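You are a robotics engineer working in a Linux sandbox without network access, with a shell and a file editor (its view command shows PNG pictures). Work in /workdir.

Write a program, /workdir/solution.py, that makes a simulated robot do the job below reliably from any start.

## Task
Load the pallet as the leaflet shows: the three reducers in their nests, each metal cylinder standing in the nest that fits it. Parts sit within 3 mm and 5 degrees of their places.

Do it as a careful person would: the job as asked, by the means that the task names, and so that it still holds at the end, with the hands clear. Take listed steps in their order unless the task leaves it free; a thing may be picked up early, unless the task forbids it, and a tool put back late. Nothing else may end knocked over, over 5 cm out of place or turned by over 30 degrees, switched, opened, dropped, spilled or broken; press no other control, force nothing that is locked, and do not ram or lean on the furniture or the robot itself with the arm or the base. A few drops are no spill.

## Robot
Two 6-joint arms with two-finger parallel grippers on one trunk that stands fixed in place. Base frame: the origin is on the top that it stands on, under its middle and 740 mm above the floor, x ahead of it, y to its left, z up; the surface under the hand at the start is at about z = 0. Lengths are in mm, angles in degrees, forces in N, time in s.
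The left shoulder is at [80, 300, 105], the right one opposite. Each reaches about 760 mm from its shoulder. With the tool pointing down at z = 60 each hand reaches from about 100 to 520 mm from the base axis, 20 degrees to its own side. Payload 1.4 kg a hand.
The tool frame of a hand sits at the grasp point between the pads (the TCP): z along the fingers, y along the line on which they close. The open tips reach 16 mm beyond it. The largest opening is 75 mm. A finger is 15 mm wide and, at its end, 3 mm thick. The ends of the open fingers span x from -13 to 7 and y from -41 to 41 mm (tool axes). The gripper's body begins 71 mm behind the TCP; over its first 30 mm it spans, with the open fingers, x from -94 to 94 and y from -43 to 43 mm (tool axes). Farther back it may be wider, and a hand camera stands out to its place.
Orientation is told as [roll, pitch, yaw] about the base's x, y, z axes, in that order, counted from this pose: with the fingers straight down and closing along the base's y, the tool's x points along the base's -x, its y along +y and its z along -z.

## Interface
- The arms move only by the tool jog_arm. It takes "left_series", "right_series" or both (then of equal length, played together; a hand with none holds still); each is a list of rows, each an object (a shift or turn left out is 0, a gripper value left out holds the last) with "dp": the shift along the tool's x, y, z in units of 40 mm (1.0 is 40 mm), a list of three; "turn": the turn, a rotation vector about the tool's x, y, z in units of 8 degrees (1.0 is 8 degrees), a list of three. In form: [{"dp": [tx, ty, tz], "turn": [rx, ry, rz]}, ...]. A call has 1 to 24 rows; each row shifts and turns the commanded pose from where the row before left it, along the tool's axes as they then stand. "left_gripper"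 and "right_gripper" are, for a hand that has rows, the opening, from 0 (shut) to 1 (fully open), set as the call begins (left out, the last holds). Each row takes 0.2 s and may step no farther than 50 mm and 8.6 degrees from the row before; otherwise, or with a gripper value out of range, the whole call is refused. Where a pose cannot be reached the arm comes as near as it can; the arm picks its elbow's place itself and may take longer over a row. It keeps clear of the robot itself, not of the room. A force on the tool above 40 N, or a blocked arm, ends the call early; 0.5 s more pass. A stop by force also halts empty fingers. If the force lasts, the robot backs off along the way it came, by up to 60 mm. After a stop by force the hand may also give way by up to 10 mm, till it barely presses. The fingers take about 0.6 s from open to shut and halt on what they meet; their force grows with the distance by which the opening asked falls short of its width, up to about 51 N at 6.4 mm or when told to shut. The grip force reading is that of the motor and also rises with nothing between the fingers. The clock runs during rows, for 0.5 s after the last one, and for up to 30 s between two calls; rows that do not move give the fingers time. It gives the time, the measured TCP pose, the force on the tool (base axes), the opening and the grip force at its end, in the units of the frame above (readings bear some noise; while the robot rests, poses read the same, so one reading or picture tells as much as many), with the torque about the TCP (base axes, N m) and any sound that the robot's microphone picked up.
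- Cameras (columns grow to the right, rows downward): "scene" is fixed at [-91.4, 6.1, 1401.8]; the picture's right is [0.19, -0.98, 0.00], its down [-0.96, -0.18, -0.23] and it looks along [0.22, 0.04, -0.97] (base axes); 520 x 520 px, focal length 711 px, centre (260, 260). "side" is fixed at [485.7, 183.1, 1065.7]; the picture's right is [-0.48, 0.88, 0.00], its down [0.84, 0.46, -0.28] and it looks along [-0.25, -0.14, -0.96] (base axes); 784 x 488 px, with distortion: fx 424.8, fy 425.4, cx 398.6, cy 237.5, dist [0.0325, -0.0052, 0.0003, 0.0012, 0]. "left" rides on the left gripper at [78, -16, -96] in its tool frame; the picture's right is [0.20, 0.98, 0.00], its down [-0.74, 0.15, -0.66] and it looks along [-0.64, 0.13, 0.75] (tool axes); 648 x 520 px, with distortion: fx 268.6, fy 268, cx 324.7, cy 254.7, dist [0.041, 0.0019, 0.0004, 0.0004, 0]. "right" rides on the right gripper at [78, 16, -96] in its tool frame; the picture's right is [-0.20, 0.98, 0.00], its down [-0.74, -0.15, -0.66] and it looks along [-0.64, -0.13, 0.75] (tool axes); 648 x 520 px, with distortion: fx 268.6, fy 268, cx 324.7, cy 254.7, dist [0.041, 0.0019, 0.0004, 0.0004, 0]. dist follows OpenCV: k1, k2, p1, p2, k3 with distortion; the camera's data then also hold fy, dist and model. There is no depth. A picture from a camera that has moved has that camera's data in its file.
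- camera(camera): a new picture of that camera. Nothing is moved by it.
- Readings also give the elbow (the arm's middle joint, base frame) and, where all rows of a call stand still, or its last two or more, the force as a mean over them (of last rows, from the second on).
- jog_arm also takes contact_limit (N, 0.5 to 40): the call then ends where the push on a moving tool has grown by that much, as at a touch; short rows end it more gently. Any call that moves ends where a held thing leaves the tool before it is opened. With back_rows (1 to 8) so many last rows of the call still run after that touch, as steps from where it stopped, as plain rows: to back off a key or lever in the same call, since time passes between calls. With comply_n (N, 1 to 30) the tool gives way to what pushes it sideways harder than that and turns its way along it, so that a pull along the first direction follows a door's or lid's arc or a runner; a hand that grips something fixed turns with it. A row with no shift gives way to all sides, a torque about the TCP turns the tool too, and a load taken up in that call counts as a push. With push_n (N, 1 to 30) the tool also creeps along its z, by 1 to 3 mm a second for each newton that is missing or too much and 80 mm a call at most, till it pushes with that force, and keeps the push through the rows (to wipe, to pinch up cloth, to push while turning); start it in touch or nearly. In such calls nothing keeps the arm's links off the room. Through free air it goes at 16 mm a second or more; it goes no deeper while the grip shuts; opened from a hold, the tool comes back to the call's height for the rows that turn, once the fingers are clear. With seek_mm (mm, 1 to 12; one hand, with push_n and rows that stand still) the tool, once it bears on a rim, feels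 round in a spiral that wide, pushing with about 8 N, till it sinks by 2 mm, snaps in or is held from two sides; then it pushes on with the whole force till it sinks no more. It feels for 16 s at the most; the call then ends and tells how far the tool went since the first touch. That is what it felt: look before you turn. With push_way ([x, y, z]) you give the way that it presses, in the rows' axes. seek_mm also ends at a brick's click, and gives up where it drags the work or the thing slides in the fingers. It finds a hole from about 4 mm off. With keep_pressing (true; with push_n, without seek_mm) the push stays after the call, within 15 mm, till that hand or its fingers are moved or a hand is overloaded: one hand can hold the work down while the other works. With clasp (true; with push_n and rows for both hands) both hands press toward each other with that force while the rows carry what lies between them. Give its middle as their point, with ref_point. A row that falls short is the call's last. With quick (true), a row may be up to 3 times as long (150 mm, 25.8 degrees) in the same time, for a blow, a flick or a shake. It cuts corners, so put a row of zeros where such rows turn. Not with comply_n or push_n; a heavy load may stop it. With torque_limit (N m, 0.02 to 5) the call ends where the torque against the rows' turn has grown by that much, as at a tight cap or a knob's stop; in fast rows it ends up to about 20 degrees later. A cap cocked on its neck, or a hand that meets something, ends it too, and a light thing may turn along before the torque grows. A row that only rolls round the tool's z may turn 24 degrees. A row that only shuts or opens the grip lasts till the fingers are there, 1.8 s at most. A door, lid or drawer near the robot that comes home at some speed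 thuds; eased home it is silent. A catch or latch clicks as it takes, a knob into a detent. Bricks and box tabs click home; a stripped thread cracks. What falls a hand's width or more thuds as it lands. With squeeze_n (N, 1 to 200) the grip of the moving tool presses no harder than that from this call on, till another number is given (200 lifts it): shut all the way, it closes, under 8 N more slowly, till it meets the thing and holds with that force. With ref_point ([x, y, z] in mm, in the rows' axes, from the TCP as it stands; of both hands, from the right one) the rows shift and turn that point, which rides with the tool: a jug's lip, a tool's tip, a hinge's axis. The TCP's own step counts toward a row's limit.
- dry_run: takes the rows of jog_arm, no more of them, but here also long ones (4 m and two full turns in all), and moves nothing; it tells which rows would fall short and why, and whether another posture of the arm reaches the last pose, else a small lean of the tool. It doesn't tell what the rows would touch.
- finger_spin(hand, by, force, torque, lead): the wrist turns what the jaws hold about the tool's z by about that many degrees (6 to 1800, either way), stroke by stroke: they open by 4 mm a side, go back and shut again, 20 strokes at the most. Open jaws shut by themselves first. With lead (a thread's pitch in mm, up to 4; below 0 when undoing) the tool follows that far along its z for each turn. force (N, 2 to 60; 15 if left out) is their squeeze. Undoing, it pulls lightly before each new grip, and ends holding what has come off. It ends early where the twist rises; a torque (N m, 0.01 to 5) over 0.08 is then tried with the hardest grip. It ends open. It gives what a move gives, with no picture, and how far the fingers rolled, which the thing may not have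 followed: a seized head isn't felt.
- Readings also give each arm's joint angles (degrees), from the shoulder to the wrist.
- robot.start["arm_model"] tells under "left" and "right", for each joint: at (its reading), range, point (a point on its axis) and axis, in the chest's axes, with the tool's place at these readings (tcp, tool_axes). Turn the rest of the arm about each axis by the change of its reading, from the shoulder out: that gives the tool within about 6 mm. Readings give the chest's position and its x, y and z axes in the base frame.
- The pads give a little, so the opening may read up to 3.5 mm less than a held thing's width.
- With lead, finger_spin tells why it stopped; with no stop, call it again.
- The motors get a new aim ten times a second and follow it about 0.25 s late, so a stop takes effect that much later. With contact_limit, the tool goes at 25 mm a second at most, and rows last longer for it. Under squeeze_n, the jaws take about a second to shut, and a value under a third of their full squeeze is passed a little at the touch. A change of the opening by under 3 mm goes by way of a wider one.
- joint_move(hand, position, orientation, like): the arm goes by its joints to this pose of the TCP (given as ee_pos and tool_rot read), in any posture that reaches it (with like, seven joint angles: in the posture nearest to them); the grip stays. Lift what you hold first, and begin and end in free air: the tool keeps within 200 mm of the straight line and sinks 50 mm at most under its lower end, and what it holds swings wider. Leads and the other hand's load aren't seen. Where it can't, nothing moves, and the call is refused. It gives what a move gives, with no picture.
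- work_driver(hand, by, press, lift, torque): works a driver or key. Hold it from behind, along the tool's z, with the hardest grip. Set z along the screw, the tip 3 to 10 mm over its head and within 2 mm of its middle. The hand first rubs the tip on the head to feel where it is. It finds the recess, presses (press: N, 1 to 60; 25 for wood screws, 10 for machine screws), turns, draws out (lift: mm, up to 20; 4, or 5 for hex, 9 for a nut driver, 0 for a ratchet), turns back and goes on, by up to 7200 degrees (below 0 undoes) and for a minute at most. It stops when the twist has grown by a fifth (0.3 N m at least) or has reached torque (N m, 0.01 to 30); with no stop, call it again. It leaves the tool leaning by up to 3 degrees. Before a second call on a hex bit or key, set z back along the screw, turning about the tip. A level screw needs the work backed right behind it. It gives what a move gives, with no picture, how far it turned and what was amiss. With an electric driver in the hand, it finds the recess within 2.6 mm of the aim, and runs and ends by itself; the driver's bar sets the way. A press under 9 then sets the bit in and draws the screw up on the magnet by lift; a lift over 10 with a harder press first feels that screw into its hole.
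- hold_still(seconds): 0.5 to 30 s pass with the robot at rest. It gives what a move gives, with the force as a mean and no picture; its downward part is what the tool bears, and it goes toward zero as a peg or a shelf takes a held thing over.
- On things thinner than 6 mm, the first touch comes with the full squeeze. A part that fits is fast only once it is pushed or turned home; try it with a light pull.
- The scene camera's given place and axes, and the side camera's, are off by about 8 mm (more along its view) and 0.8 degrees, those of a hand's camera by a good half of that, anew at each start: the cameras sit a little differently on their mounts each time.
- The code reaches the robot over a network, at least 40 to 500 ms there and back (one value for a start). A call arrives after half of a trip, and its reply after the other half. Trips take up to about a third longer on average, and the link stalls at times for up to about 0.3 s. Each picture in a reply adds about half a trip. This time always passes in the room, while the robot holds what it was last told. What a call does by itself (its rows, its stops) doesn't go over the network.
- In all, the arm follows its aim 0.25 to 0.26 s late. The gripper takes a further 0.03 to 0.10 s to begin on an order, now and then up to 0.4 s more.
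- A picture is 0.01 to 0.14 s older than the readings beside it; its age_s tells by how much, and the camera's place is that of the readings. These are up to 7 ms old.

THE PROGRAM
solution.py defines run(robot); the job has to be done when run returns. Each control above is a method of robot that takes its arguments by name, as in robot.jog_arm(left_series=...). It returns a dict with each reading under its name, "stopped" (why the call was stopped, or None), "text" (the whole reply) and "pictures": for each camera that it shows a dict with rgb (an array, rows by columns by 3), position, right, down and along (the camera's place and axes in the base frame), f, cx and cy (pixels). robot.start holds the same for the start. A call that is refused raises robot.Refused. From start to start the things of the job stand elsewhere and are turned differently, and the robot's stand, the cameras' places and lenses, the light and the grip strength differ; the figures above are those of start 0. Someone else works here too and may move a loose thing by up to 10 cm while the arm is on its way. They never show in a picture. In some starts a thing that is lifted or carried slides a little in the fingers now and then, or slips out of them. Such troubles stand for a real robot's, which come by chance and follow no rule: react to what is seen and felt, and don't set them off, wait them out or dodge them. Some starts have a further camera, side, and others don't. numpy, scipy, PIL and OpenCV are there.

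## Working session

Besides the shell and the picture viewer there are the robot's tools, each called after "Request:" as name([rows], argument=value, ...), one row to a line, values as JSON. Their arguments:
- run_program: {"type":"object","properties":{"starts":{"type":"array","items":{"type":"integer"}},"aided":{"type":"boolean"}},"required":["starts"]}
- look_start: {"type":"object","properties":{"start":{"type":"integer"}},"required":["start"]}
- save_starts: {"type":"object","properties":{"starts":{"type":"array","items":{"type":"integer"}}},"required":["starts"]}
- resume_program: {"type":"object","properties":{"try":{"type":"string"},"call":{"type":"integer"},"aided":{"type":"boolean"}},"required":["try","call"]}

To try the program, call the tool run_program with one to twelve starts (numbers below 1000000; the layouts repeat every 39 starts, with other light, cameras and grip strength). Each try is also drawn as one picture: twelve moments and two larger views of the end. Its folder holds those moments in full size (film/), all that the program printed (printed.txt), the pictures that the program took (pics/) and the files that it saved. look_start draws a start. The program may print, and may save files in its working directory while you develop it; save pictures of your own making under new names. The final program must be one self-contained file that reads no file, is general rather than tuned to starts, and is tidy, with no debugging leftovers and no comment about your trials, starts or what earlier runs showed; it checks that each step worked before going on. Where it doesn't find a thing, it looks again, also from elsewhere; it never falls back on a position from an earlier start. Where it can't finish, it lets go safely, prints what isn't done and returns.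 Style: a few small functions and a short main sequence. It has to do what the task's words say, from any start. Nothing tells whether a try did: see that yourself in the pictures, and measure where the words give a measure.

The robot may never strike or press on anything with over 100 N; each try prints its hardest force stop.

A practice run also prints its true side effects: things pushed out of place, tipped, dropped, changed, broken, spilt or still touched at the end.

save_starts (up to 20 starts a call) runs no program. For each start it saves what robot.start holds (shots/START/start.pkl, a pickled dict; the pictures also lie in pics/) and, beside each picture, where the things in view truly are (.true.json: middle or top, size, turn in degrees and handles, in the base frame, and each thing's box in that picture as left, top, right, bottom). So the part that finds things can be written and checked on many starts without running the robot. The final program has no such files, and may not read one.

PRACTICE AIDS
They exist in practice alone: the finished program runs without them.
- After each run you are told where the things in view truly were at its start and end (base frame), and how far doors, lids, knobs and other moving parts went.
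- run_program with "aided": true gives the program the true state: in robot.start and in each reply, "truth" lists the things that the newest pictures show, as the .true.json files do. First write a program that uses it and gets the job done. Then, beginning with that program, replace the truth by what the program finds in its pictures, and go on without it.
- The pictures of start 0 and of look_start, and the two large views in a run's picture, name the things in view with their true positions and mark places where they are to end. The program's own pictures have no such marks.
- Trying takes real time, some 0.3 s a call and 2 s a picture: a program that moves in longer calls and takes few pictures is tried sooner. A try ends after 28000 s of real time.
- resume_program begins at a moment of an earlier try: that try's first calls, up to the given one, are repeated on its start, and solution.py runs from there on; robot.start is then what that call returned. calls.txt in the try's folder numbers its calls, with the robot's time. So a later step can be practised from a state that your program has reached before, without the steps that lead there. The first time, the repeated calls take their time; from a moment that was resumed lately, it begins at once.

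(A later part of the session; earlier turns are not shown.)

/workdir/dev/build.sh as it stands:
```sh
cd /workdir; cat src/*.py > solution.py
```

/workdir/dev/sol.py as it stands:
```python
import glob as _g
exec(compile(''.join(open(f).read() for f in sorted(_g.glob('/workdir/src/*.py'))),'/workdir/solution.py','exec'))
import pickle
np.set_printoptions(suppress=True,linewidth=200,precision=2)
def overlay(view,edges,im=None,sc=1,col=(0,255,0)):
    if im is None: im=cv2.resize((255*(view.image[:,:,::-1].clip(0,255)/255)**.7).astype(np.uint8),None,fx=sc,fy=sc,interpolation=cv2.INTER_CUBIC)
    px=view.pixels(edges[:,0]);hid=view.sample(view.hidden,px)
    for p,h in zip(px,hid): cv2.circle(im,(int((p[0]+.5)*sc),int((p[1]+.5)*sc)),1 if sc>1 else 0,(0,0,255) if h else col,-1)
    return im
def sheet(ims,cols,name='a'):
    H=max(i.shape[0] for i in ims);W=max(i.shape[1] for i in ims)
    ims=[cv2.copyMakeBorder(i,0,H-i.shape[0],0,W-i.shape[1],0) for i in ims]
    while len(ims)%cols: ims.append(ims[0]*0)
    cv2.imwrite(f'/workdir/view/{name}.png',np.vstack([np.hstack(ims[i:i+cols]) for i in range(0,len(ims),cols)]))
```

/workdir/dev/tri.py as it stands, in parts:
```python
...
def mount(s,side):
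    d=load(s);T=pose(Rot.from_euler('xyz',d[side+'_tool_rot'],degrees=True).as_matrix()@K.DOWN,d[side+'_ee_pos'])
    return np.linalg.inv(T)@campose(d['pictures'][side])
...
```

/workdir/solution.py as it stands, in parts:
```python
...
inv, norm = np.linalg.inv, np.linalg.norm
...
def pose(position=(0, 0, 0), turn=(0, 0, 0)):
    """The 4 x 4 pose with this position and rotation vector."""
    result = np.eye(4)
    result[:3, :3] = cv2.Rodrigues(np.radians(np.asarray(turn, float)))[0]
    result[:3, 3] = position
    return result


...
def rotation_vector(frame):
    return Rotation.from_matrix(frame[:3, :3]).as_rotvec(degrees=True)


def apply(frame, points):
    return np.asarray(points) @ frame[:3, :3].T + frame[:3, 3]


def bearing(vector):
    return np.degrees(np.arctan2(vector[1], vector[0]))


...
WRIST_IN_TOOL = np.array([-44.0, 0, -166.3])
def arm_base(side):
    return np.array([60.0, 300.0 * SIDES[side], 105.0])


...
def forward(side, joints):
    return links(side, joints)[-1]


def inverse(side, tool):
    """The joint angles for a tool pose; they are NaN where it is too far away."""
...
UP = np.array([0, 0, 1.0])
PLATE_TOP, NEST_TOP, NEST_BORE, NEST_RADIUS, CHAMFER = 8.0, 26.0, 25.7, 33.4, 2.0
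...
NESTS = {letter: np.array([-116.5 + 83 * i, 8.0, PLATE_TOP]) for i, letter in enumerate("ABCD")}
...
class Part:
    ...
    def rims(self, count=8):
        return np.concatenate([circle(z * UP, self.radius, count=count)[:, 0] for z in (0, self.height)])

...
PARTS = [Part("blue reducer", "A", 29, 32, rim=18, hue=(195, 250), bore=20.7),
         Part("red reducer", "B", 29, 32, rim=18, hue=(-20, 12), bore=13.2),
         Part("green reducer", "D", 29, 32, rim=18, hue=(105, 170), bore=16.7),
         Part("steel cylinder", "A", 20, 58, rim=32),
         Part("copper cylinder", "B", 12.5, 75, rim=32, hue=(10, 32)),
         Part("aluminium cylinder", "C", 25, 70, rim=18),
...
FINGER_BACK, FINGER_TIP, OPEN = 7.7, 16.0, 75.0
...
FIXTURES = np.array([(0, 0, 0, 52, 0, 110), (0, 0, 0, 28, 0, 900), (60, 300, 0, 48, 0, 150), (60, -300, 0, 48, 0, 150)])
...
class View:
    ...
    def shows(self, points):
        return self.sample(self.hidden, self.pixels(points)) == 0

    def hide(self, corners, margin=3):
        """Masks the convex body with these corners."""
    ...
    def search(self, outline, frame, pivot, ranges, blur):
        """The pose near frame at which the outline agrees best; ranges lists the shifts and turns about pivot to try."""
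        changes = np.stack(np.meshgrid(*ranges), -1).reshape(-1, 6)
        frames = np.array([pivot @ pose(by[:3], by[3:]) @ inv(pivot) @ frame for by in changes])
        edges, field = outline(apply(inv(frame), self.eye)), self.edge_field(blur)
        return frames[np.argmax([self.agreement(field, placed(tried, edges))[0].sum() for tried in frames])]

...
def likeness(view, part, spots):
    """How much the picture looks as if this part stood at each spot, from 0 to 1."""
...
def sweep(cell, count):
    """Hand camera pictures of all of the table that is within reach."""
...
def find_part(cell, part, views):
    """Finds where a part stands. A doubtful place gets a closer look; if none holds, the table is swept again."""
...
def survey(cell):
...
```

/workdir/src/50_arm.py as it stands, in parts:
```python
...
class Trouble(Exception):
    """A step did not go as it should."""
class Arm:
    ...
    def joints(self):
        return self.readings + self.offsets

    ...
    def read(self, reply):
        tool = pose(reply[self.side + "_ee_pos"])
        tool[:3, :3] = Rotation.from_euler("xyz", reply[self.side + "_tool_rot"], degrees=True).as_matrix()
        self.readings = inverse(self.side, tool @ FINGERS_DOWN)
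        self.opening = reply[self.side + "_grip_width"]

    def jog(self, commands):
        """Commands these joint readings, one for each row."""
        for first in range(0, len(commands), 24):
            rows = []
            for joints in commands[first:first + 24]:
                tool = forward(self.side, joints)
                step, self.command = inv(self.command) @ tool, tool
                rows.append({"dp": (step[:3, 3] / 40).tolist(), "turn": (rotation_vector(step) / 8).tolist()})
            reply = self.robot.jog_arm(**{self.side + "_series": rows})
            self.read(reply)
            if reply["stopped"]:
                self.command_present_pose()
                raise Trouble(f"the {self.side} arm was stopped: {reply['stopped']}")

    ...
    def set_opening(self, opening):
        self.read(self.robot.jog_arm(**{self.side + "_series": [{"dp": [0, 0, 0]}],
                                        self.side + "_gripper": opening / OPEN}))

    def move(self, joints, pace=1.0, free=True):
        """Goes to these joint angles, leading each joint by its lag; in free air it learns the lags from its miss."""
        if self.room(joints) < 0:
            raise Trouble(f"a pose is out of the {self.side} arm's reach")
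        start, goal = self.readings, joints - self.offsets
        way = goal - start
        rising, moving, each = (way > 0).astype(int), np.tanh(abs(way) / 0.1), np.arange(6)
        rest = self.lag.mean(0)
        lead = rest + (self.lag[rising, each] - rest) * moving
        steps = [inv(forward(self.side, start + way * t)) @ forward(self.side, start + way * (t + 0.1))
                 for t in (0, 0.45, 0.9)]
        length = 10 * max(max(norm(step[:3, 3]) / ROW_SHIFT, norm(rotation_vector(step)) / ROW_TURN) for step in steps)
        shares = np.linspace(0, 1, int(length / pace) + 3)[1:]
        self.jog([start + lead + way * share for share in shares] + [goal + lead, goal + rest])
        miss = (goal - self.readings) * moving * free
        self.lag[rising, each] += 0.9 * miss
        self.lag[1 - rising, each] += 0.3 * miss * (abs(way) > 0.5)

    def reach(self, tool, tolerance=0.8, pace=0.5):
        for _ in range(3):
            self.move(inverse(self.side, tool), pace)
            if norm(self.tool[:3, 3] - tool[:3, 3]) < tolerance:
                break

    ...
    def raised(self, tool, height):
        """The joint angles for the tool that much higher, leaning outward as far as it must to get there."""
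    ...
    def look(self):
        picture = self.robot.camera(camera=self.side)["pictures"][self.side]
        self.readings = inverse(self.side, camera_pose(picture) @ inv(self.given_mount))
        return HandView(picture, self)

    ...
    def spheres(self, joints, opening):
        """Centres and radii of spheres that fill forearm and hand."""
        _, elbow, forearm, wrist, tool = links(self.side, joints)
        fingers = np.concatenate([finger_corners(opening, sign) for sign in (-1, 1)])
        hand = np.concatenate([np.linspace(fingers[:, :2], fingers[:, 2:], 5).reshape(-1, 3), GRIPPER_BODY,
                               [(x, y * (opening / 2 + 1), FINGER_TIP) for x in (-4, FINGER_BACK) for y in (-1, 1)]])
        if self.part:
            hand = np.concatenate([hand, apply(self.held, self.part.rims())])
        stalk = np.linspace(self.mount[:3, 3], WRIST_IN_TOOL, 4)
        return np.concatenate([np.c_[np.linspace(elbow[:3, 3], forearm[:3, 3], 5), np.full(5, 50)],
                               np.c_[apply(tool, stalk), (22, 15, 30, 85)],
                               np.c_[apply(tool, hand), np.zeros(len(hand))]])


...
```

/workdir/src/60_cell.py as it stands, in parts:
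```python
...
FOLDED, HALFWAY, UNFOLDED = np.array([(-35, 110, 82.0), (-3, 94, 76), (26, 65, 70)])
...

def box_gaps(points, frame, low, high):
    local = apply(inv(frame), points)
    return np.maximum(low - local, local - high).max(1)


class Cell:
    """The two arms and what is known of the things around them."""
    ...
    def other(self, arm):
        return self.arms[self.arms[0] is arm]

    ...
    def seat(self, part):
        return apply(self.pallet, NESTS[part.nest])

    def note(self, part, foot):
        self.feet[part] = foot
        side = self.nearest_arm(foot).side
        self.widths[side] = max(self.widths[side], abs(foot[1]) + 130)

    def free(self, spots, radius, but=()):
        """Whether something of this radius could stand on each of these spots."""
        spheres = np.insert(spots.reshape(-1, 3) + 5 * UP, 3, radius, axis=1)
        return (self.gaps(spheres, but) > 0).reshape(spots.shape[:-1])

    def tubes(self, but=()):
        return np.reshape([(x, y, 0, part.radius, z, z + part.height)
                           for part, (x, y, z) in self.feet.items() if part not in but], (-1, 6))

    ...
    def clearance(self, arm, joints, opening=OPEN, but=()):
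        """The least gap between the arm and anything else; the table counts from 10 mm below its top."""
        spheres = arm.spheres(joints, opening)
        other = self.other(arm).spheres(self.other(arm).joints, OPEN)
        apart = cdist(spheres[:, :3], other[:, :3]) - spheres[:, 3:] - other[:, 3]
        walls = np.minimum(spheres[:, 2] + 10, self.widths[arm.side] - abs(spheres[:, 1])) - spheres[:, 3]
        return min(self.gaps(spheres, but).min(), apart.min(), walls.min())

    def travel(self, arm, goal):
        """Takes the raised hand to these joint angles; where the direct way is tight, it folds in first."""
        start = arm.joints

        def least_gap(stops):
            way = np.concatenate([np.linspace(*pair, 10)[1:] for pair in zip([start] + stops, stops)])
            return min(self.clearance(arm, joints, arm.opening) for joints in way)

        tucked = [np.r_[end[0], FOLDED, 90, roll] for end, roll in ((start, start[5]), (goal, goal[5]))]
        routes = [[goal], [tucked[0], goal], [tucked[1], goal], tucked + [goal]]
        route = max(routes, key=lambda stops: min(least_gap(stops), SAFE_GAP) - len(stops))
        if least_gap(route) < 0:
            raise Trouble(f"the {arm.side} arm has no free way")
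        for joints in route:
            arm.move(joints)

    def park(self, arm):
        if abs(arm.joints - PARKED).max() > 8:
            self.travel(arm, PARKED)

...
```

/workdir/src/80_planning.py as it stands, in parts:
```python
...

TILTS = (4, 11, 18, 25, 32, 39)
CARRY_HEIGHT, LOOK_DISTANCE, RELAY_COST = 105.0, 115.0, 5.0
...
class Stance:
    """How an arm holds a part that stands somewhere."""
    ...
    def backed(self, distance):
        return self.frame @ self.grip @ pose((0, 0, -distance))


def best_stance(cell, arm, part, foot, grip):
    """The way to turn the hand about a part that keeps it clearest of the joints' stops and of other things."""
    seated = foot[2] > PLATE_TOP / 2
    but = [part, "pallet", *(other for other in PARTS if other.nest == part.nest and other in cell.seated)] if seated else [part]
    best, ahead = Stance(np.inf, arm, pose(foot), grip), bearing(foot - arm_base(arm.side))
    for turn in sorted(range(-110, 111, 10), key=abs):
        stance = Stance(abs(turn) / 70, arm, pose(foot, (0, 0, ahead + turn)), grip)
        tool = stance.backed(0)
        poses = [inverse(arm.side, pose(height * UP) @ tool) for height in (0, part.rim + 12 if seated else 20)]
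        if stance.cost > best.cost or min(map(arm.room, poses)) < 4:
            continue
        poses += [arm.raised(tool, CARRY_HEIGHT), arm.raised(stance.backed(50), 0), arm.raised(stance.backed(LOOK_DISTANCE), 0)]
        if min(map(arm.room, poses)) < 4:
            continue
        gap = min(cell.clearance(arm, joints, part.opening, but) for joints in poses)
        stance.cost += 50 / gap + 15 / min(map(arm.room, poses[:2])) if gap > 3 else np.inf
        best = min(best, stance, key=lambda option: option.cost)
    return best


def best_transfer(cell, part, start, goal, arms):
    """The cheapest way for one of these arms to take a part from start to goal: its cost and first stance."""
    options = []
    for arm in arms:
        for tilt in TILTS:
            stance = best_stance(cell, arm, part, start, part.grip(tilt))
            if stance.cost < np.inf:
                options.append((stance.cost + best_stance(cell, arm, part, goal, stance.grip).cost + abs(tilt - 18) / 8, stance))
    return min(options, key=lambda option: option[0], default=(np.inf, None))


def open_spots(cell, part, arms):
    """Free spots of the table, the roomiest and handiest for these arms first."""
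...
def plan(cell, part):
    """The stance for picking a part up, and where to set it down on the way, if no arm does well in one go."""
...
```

Request:
run_program(starts=[30], aided=true)

```text
start 30: the program ran to its end; ended at 21 s after 156 calls; force stops 0; side effects: none; picture: runs/011_start30/film.png
truly, at the start (base frame, mm): loading pallet middle [190.0, -5.0, 16.0], turned 84.0 degrees; blue reducer middle [396.0, 124.0, 16.0], turned -180.0 degrees; red reducer middle [355.0, 328.0, 16.0], turned 132.0 degrees; green reducer middle [165.0, 317.0, 16.0], turned -154.0 degrees; steel cylinder middle [257.0, -286.0, 29.0], turned 169.0 degrees; copper cylinder middle [419.0, -354.0, 38.0], turned 145.0 degrees; aluminium cylinder middle [435.0, 17.0, 35.0], turned -36.0 degrees; brass cylinder middle [471.0, -242.0, 33.0], turned 167.0 degrees; leaflet middle [615.0, 94.0, 133.0], turned -83.0 degrees
truly, at the end (base frame, mm): loading pallet middle [190.0, -5.0, 16.0], turned 84.0 degrees; blue reducer middle [396.0, 124.0, 16.0], turned -180.0 degrees; red reducer middle [355.0, 328.0, 16.0], turned 132.0 degrees; green reducer middle [165.0, 317.0, 16.0], turned -154.0 degrees; steel cylinder middle [257.0, -286.0, 29.0], turned 169.0 degrees; copper cylinder middle [419.0, -354.0, 38.0], turned 145.0 degrees; aluminium cylinder middle [435.0, 17.0, 35.0], turned -36.0 degrees; brass cylinder middle [471.0, -242.0, 33.0], turned 167.0 degrees; leaflet middle [615.0, 94.0, 133.0], turned -83.0 degrees
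{'stopped': None, 'text': "left hand would fall short: row 2, 3 (row 2: the arm would meet the robot's body; short by 14.0 mm and 0.0 degrees; no clear posture reaches the last pose from here; it does with the tool turned by [8.0, 29.0, 5.0] degrees about the base axes)", 'left hand would fall short': "row 2, 3 (row 2: the arm would meet the robot's body; short by 14.0 mm and 0.0 degrees; no clear posture reaches the last pose from here; it does with the tool turned by [8.0, 29.0, 5.0] degrees about the base axes)", 'truth': [{'name': 'loading pallet', 'centre': [190.0, -5.0, 16.0], 'size': [385.0, 110.0, 32.0], 'yaw': 84.0, 'tilt': 0, 'foot_top_z': [0.0, 32.0]}, {'name': 'blue reducer', 'centre': [396.0, 124.0, 16.0], 'size': [58.0, 58.0, 32.0], 'yaw': -180.0, 'tilt': 0, 'foot_top_z': [0.0, 32.0]}, {'name': 'red reducer', 'centre': [355.0, 328.0, 16.0], 'size': [58.0, 58.0, 32.0], 'yaw': 132.0, 'tilt': 0, 'foot_top_z': [0.0, 32.0]}, {'name': 'green reducer', 'centre': [165.0, 317.0, 16.0], 'size': [58.0, 58.0, 32.0], 'yaw': -154.0, 'tilt': 0, 'foot_top_z': [0.0, 32.0]}, {'name': 'steel cylinder', 'centre': [257.0, -286.0, 29.0], 'size': [40.0, 40.0, 58.0], 'yaw': 169.0, 'tilt': 0, 'foot_top_z': [0.0, 58.0]}, {'name': 'copper cylinder', 'centre': [419.0, -354.0, 38.0], 'size': [25.0, 25.0, 75.0], 'yaw': 145.0, 'tilt': 0, 'foot_top_z': [0.0, 75.0]}, {'name': 'aluminium cylinder', 'centre': [435.0, 17.0, 35.0], 'size': [50.0, 50.0, 70.0], 'yaw': -36.0, 'tilt': 0, 'foot_top_z': [0.0, 70.0]}, {'name': 'brass cylinder', 'centre': [471.0, -242.0, 33.0], 'size': [32.0, 32.0, 65.0], 'yaw': 167.0, 'tilt': 0, 'foot_top_z': [0.0, 65.0]}], 'pictures': {}}
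106 -10 XXXXXXXXX..XXXX
106 -3 XXXXXXXXX..XXXX
106 4 XXXXXXXXX.XXXXX
106 11 XXXXXXXXX.XXXXX
106 18 XXXXXXXXXXXXXXX
125 -10 XX...XXX.....XX
125 -3 XXX..XXX....XXX
125 4 XXXX.XXXX...XXX
125 11 XXXXXXXXX..XXXX
125 18 XXXXXXXXX.XXXXX
move [-0.05  0.92 -0.11 -0.46  0.05 -0.2 ]
sync [-0.    0.81  0.02 -0.57  0.09 -0.16]
move [ 0.18 -0.16 -0.15 -0.35 -0.18  0.69]
move [0.28 0.13 0.14 0.25 0.34 0.42]
```

```bash
cd /workdir
python3 - <<'EOF'
p='/workdir/src/50_arm.py';s=open(p).read()
s=s.replace('''        stalk = np.linspace(self.mount[:3, 3], WRIST_IN_TOOL, 4)
        return np.concatenate([np.c_[np.linspace(elbow[:3, 3], forearm[:3, 3], 5), np.full(5, 50)],
                               np.c_[apply(tool, stalk), (22, 15, 30, 85)],
''','''        stalk = np.linspace(self.mount[:3, 3], (-44, 0, -125), 4)
        return np.concatenate([np.c_[np.linspace(elbow[:3, 3], forearm[:3, 3], 5), np.full(5, 50)],
                               np.c_[apply(wrist, [(0, 0, 0), (45, 0, 0)]), (45, 45)],
                               np.c_[apply(tool, stalk), (22, 15, 15, 40)],
''')
i=s.index('    def jog(self');j=s.index('            self.read(reply)')
s=s[:i]+'''    def series(self, commands):
        """The rows that lead from the commanded pose through these joint readings."""
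        tools = [self.command] + [forward(self.side, joints) for joints in commands]
        steps = [inv(before) @ after for before, after in zip(tools, tools[1:])]
        return {self.side + "_series": [{"dp": (step[:3, 3] / 40).tolist(), "turn": (rotation_vector(step) / 8).tolist()}
                                        for step in steps]}

    def allows(self, poses):
        """Whether the arm would pass through these joint angles without shying away from the robot's body."""
        return "would fall short" not in self.robot.dry_run(**self.series(np.array(poses) - self.offsets))["text"]

    def jog(self, commands):
        for first in range(0, len(commands), 24):
            batch = commands[first:first + 24]
            reply = self.robot.jog_arm(**self.series(batch))
            self.command = forward(self.side, batch[-1])
'''+s[j:]
s=s.replace("miss = (goal - self.readings) * moving * free","miss = np.clip(goal - self.readings, -2, 2) * moving * free")
s=s.replace('''{self.side + "_series": [{"dp": [0, 0, 0]}],
                                        self.side + "_gripper": opening / OPEN}))''','''{self.side + "_gripper": opening / OPEN},
                                     **{self.side + "_series": [{"dp": [0, 0, 0]}]}))''')
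open(p,'w').write(s)
p='/workdir/src/80_planning.py';s=open(p).read()
s=s.replace("TILTS = (4,","TILTS = (-3, 4,")
i=s.index('def best_stance');j=s.index('def best_transfer')
s=s[:i]+'''def best_stance(cell, arm, part, foot, grip):
    """The way to turn the hand about a part that keeps it clearest of the joints' stops and of other things."""
    in_nest = foot[2] > PLATE_TOP / 2
    but = [part] + in_nest * ["pallet", *(other for other in cell.seated if other.nest == part.nest)]
    cramped = norm(FIXTURES[:, :2] - foot[:2], axis=1).min() < 190
    best, ahead = Stance(np.inf, arm, pose(foot), grip), bearing(foot - arm_base(arm.side))
    for turn in sorted(range(-110, 111, 10), key=abs):
        stance = Stance(abs(turn) / 70, arm, pose(foot, (0, 0, ahead + turn)), grip)
        tool = stance.backed(0)
        low = [inverse(arm.side, pose(height * UP) @ tool) for height in (part.rim + 12 if in_nest else 20, 0)]
        if stance.cost > best.cost or min(map(arm.room, low)) < 4:
            continue
        high = [arm.raised(stance.backed(LOOK_DISTANCE), 0), arm.raised(tool, CARRY_HEIGHT), arm.raised(stance.backed(50), 0)]
        if min(map(arm.room, high)) < 4:
            continue
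        gap = min(cell.clearance(arm, joints, part.opening, but) for joints in high + low)
        stance.cost += 50 / gap + 15 / min(map(arm.room, low)) if gap > 3 else np.inf
        if stance.cost < best.cost and (not cramped or arm.allows([tucked(high[0])] + high + low)):
            best = stance
    return best


'''+s[j:]
open(p,'w').write(s)
p='/workdir/src/60_cell.py';s=open(p).read()
s=s.replace('''        tucked = [np.r_[end[0], FOLDED, 90, roll] for end, roll in ((start, start[5]), (goal, goal[5]))]
        routes = [[goal], [tucked[0], goal], [tucked[1], goal], tucked + [goal]]
''','''        routes = [[goal], [tucked(start), goal], [tucked(goal), goal], [tucked(start), tucked(goal), goal]]
''')
s=s.replace('''def box_gaps''','''def tucked(joints):
    return np.r_[joints[0], FOLDED, 90, joints[5]]


def box_gaps''')
open(p,'w').write(s)
EOF
cat > src/85_handling.py <<'EOF'
# ---------------------------------------------------------------- picking and placing

def track(view, part, frame, doubt, in_front=()):
    """Fits a part that is within a few millimetres of frame."""
    pivot = frame @ pose(part.height / 2 * UP)
    shifts = np.arange(-6, 7, 2)
    frame = view.search(part.outline, frame, pivot, [shifts, shifts, shifts[1::2] / 2, 0, 0, 0], blur=1)
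    return view.fit(part.outline, frame, doubt, pivot, (4, 3, 2, 2), in_front=in_front)


def spot_part(cell, view, part, frame):
    """The pose of a part in a picture from some way off; it may have been moved since it was last seen."""
    shifts = np.stack(np.meshgrid(*[np.arange(-135, 136, 3.0)] * 2, 0), -1).reshape(-1, 3)
    spots = frame[:3, 3] + shifts
    possible = (norm(shifts, axis=1) < 15) | cell.free(spots, part.radius - 10, [part])
    shifts = shifts[possible & view.shows(spots + part.height * UP)]
    scores = likeness(view, part, frame[:3, 3] + shifts) - 0.1 * (norm(shifts, axis=1) > 15)
    if scores.max(initial=0) < 0.2:
        raise Trouble(f"the {part.name} is no longer where it was seen")
    log("spot", scores.max(), shifts[scores.argmax()])
    return pose(shifts[scores.argmax()]) @ frame


def pick(cell, part, stance):
    """Grips a part, steering the fingers around it by sight, and lifts it."""
    arm = stance.arm
    cell.park(cell.other(arm))
    arm.set_opening(part.opening)
    cell.travel(arm, arm.raised(stance.backed(LOOK_DISTANCE), 0))
    view = arm.look()
    stance.frame = spot_part(cell, view, part, stance.frame)
    if norm(stance.frame[:3, 3] - cell.feet[part]) > 20:
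        cell.note(part, stance.frame[:3, 3])
        return False
    for distance in (50, 22, 0, 0, 0):
        fit = track(view, part, stance.frame, (5, 5, 3, 0.4, 0.4, 0.01), cell.tubes(but=[part]))
        log("pick", distance, fit.share, fit.frame[:3, 3], (inv(view.tool) @ fit.frame @ stance.grip)[:3, 3])
        if fit.share < 0.3:
            raise Trouble(f"the {part.name} is no longer where it was seen")
        stance.frame = pose(fit.frame[:3, 3] - stance.frame[:3, 3]) @ stance.frame
        if norm(stance.backed(0)[:3, 3] - view.tool[:3, 3]) < 1.3:
            break
        arm.reach(forward(arm.side, arm.raised(stance.backed(distance), 0)) if distance > 30 else stance.backed(distance),
                  tolerance=0.8 + distance / 8)
        view = arm.look()
    arm.set_opening(0)
    log("grip", arm.opening, 2 * part.radius)
    if not -5 < arm.opening - 2 * part.radius < 2:
        raise Trouble(f"the fingers did not close on the {part.name}")
    arm.part, arm.held = part, inv(stance.grip)
    del cell.feet[part]
    log("lag", arm.lag.mean(0))
    arm.move(arm.raised(stance.backed(0), 40), pace=0.5)
    arm.move(arm.raised(stance.backed(0), CARRY_HEIGHT))
    log("lag", arm.lag.mean(0), arm.tool[:3, 3] - stance.backed(0)[:3, 3])
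    return True


def look_with_load(arm):
    """A picture that measures anew how the part sits in the fingers, and then has that part masked."""
    view, part = arm.look(), arm.part
    bare = copy(view)
    bare.hidden = view.border
    frame = view.tool @ arm.held
    pivot = pose(view.tool[:3, 3] - frame[:3, 3]) @ frame
    slides = [np.arange(-9, 10, 1.5), 0, np.arange(-18, 7, 1.5), 0, np.arange(-12, 13, 3), 0]
    stayed, slid = (bare.fit(part.outline, start, (3, 1, 3, 0.4, 1.5, 0.01), pivot, (5, 3, 2, 2))
                    for start in (frame, bare.search(part.outline, frame, pivot, slides, blur=1)))
    fit = slid if slid.share > stayed.share + 0.1 else stayed
    log("held", stayed.share, slid.share, (inv(frame) @ fit.frame)[:3, 3], rotation_vector(inv(frame) @ fit.frame))
    if fit.share < 0.3:
        raise Trouble(f"the {part.name} is not seen in the fingers")
    arm.held = inv(view.tool) @ fit.frame
    view.hide(apply(fit.frame, part.rims(16)))
    return view


def track_pallet(cell, view, part, pallet):
    """The pallet's pose in a close picture."""
    pivot, shifts = pallet @ pose(NESTS[part.nest]), np.arange(-8, 9, 2)
    pallet = view.search(pallet_outline, pallet, pivot, [shifts, shifts, shifts[2:7:2] / 2, 0, 0, 0], blur=1)
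    seated = [tube + np.r_[x, y, 0, 0, z, z] for other in cell.seated for tube in other.tubes
              for x, y, z in [apply(pallet, NESTS[other.nest])]]
    fit = view.fit(pallet_outline, pallet, (4, 4, 3, 0.5, 0.5, 1), pivot, (5, 3, 2, 2), signed=True, in_front=seated)
    log("pallet", fit.share, fit.count, (inv(cell.pallet) @ fit.frame @ pose(NESTS[part.nest]))[:3, 3] - NESTS[part.nest],
        rotation_vector(inv(cell.pallet) @ fit.frame))
    if fit.share < 0.5 or fit.count < 30:
        raise Trouble("the pallet is no longer where it was seen")
    return fit.frame


def upright(frame, ground, foot):
    """A part's frame stood upright on this foot in the ground's frame, keeping its heading."""
    return ground @ pose(foot, (0, 0, bearing((inv(ground) @ frame)[:, 0])))


def carry(cell, arm, foot):
    stance = best_stance(cell, arm, arm.part, foot, inv(arm.held))
    if stance.cost == np.inf:
        raise Trouble(f"the {arm.part.name} cannot be set down as it is held")
    cell.travel(arm, arm.raised(stance.backed(0), CARRY_HEIGHT))
    return stance.frame


def let_go(cell, arm):
    """Opens the fingers and draws them back; gives the pose in which the part was left."""
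    part, frame = arm.part, arm.tool @ arm.held
    arm.set_opening(part.opening)
    arm.part = None
    cell.note(part, frame[:3, 3])
    arm.move(arm.raised(arm.tool @ pose((0, 0, -45)), 0), pace=0.6)
    return frame


def back_off(arm):
    """Raises the hand till its fingers are above all parts."""
    rise = CARRY_HEIGHT + 25 - arm.tool[2, 3]
    if rise > 0:
        arm.move(arm.raised(arm.tool @ pose((0, 0, -rise)), 10))


def set_down(cell, arm, spot):
    """Stands the held part on the table."""
    part, frame = arm.part, carry(cell, arm, spot)
    for height in (20, 6):
        look_with_load(arm)
        arm.reach(pose(height * UP) @ frame @ inv(arm.held), tolerance=2)
    arm.move(inverse(arm.side, pose(-2.5 * UP) @ frame @ inv(arm.held)), pace=0.2, free=False)
    let_go(cell, arm)
    cell.note(part, spot)
    back_off(arm)


def insert(cell, arm):
    """Lines the held part up over its nest by sight, lowers it in, lets go and checks that it is seated."""
    part, pallet, nest = arm.part, cell.pallet, NESTS[arm.part.nest]
    frame = carry(cell, arm, cell.seat(part))
    height, over, failures = None, part.rim + 5, 0
    for _ in range(22):
        view = look_with_load(arm)
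        pallet = track_pallet(cell, view, part, pallet)
        miss = apply(inv(pallet) @ view.tool @ arm.held, (0, 0, 0)) - nest
        log("   insert", height, miss)
        if miss[2] < 1.2:
            break
        if miss[2] < part.rim - 3:                              # it is in its hole
            if height < 0:
                break
            height = -1.5
        elif height is None:
            height = part.rim + 22
        elif height == over and norm(miss[:2]) < 0.9 and miss[2] < over + 2:
            height = part.rim - 6
        else:
            height = over
        tool = upright(frame, pallet, nest + height * UP) @ inv(arm.held)
        if height > part.rim + 12:
            arm.reach(forward(arm.side, arm.raised(tool, 0)), tolerance=3)
        elif height > part.rim:
            arm.reach(tool, tolerance=0.6)
        else:
            arm.move(inverse(arm.side, tool), pace=0.15, free=False)
    if miss[2] > part.rim - 3:
        raise Trouble(f"the {part.name} does not go into its nest")
    let_go(cell, arm)
    view = arm.look()
    good = is_seated(cell, view, part, pallet)
    back_off(arm)
    if good:
        cell.note(part, cell.seat(part))
        cell.seated.append(part)


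def is_seated(cell, view, part, pallet):
    frame = pallet @ pose(NESTS[part.nest])
    masked = copy(view)
    masked.hidden = view.hidden.copy()
    masked.hide(apply(frame, part.rims(16)))
    frame = track_pallet(cell, masked, part, pallet) @ pose(NESTS[part.nest])
    below = [(x, y, 0, radius, z, z + part.rim) for x, y, z in [frame[:3, 3]] for radius in [NEST_RADIUS - 4]]
    below = np.array(below) + (0, 0, part.radius + 1 if not part.bore else 26, 0, 0, 0)
    fit = track(view, part, frame, (2, 2, 4, 1.5, 1.5, 0.01), np.r_[below, cell.tubes(but=[part, *cell.seated])])
    miss = inv(frame) @ fit.frame
    log("seated", fit.share, fit.count, miss[:3, 3], rotation_vector(miss))
    return fit.share > 0.3 and norm(miss[:3, 3]) < 3.5


EOF
cat > src/90_main.py <<'EOF'
# ---------------------------------------------------------------- the job

def recover(cell, part):
    """After a trouble: leaves both hands empty and raised."""
    for arm in cell.arms:
        if arm.part and arm.opening > 2 * arm.part.radius - 6:
            arm.move(arm.raised(arm.tool, max(CARRY_HEIGHT - (arm.tool @ arm.held)[2, 3], 0)), pace=0.5)
            set_down(cell, arm, open_spots(cell, arm.part, [arm])[0])
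        else:
            arm.part = None
            cell.feet.pop(part, None)
            arm.set_opening(max(arm.opening, part.opening))
            back_off(arm)


def load(cell, part):
    """Takes one part to its nest, with as many tries as are reasonable."""
    for _ in range(8):
        try:
            if part not in cell.feet:
                find_part(cell, part, sweep(cell, 6))
            stance, spot = plan(cell, part)
            log("PLAN", part.name, stance.arm.side, stance.cost, spot)
            if not pick(cell, part, stance):
                continue
            if spot is None:
                insert(cell, stance.arm)
            else:
                set_down(cell, stance.arm, spot)
            if part in cell.seated:
                return
        except Trouble as trouble:
            print(f"Trying again: {trouble}.")
            recover(cell, part)
    raise Trouble(f"the {part.name} could not be loaded")


def run(robot):
    cell = Cell(robot)
    try:
        survey(cell)
        for part in PARTS:
            load(cell, part)
        for arm in cell.arms:
            cell.park(arm)
    except Trouble as trouble:
        print(f"Stopped: {trouble}.")
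    missing = [part.name for part in PARTS if part not in cell.seated]
    print("Not done: " + ", ".join(missing) if missing else "The pallet is loaded.")
EOF
cat > dev/tail_dev.py <<'EOF'


import pickle
_LOG=[]
def log(*a):
    f=lambda x:(np.array2string(x,precision=1,suppress_small=True,floatmode='fixed') if isinstance(x,np.ndarray) else f'{x:.2f}' if isinstance(x,(float,np.floating)) else str(x))
    _LOG.append(f'[{len(_SPY.log)}] '+' '.join(map(f,a)))
class Spy:
    def __init__(s,robot): s.r=robot;s.start=robot.start;s.log=[];s.Refused=robot.Refused
    def __getattr__(s,n):
        def f(**k):
            r=getattr(s.r,n)(**k);s.log.append((n,k,{a:b for a,b in r.items() if a!='text' or n!='camera'}))
            if r.get('stopped'):log('STOP',r['text'])
            return r
        return f
_run=run;_print=print
def print(*a): log('PRINT',*a);_print(*a)
def run(robot):
    global _SPY
    _SPY=Spy(robot)
    try: _run(_SPY)
    finally:
        open('trace.txt','w').write('\n'.join(_LOG))
        pickle.dump((_SPY.start,_SPY.log),open('log.pkl','wb'))
EOF
echo 'cd /workdir; cat src/*.py dev/tail_dev.py > solution.py; python3 -c "import solution"' > dev/build.sh; sed -i 's/^import pickle$/import pickle\ndef log(*a): pass/' dev/sol.py; sh dev/build.sh
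```

```text
(no output)
```

Request:
run_program(starts=[1], aided=true)

```text
start 1: the program crashed; ended at 79 s after 47 calls; force stops 0; side effects: none; picture: runs/012_start1/film.png
truly, at the start (base frame, mm): loading pallet middle [254.0, -24.0, 16.0], turned -107.0 degrees; blue reducer middle [493.0, 12.0, 16.0], turned 9.0 degrees; red reducer middle [254.0, 419.0, 16.0], turned -148.0 degrees; green reducer middle [317.0, 316.0, 16.0], turned -78.0 degrees; steel cylinder middle [419.0, -67.0, 29.0], turned -110.0 degrees; copper cylinder middle [415.0, -393.0, 38.0], turned -147.0 degrees; aluminium cylinder middle [281.0, -320.0, 35.0], turned -179.0 degrees; brass cylinder middle [450.0, -457.0, 33.0], turned 38.0 degrees; leaflet middle [654.0, 4.0, 133.0], turned -87.0 degrees
truly, at the end (base frame, mm): loading pallet middle [254.0, -24.0, 16.0], turned -107.0 degrees; blue reducer middle [493.0, 12.0, 16.0], turned 9.0 degrees; red reducer middle [254.0, 419.0, 16.0], turned -148.0 degrees; green reducer middle [317.0, 316.0, 16.0], turned -78.0 degrees; steel cylinder middle [419.0, -67.0, 29.0], turned -110.0 degrees; copper cylinder middle [415.0, -393.0, 38.0], turned -147.0 degrees; aluminium cylinder middle [281.0, -320.0, 35.0], turned -179.0 degrees; brass cylinder middle [450.0, -457.0, 33.0], turned 38.0 degrees; leaflet middle [654.0, 4.0, 133.0], turned -87.0 degrees
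Traceback (most recent call last):
  File "solution.py", line 1235, in run
    try: _run(_SPY)
         ~~~~^^^^^^
  File "solution.py", line 1208, in run
    load(cell, part)
    ~~~~^^^^^^^^^^^^
  File "solution.py", line 1187, in load
    stance, spot = plan(cell, part)
                   ~~~~^^^^^^^^^^^^
  File "solution.py", line 966, in plan
    cost, stance = best_transfer(cell, part, start, seat, cell.arms)
                   ~~~~~~~~~~~~~^^^^^^^^^^^^^^^^^^^^^^^^^^^^^^^^^^^^
  File "solution.py", line 948, in best_transfer
    stance = best_stance(cell, arm, part, start, part.grip(tilt))
  File "solution.py", line 924, in best_stance
    but = [part] + in_nest * ["pallet", *(other for other in cell.seated if other.nest == part.nest)]
                   ~~~~~~~~^~~~~~~~~~~~~~~~~~~~~~~~~~~~~~~~~~~~~~~~~~~~~~~~~~~~~~~~~~~~~~~~~~~~~~~~~~
TypeError: can't multiply sequence by non-int of type 'numpy.bool'
```

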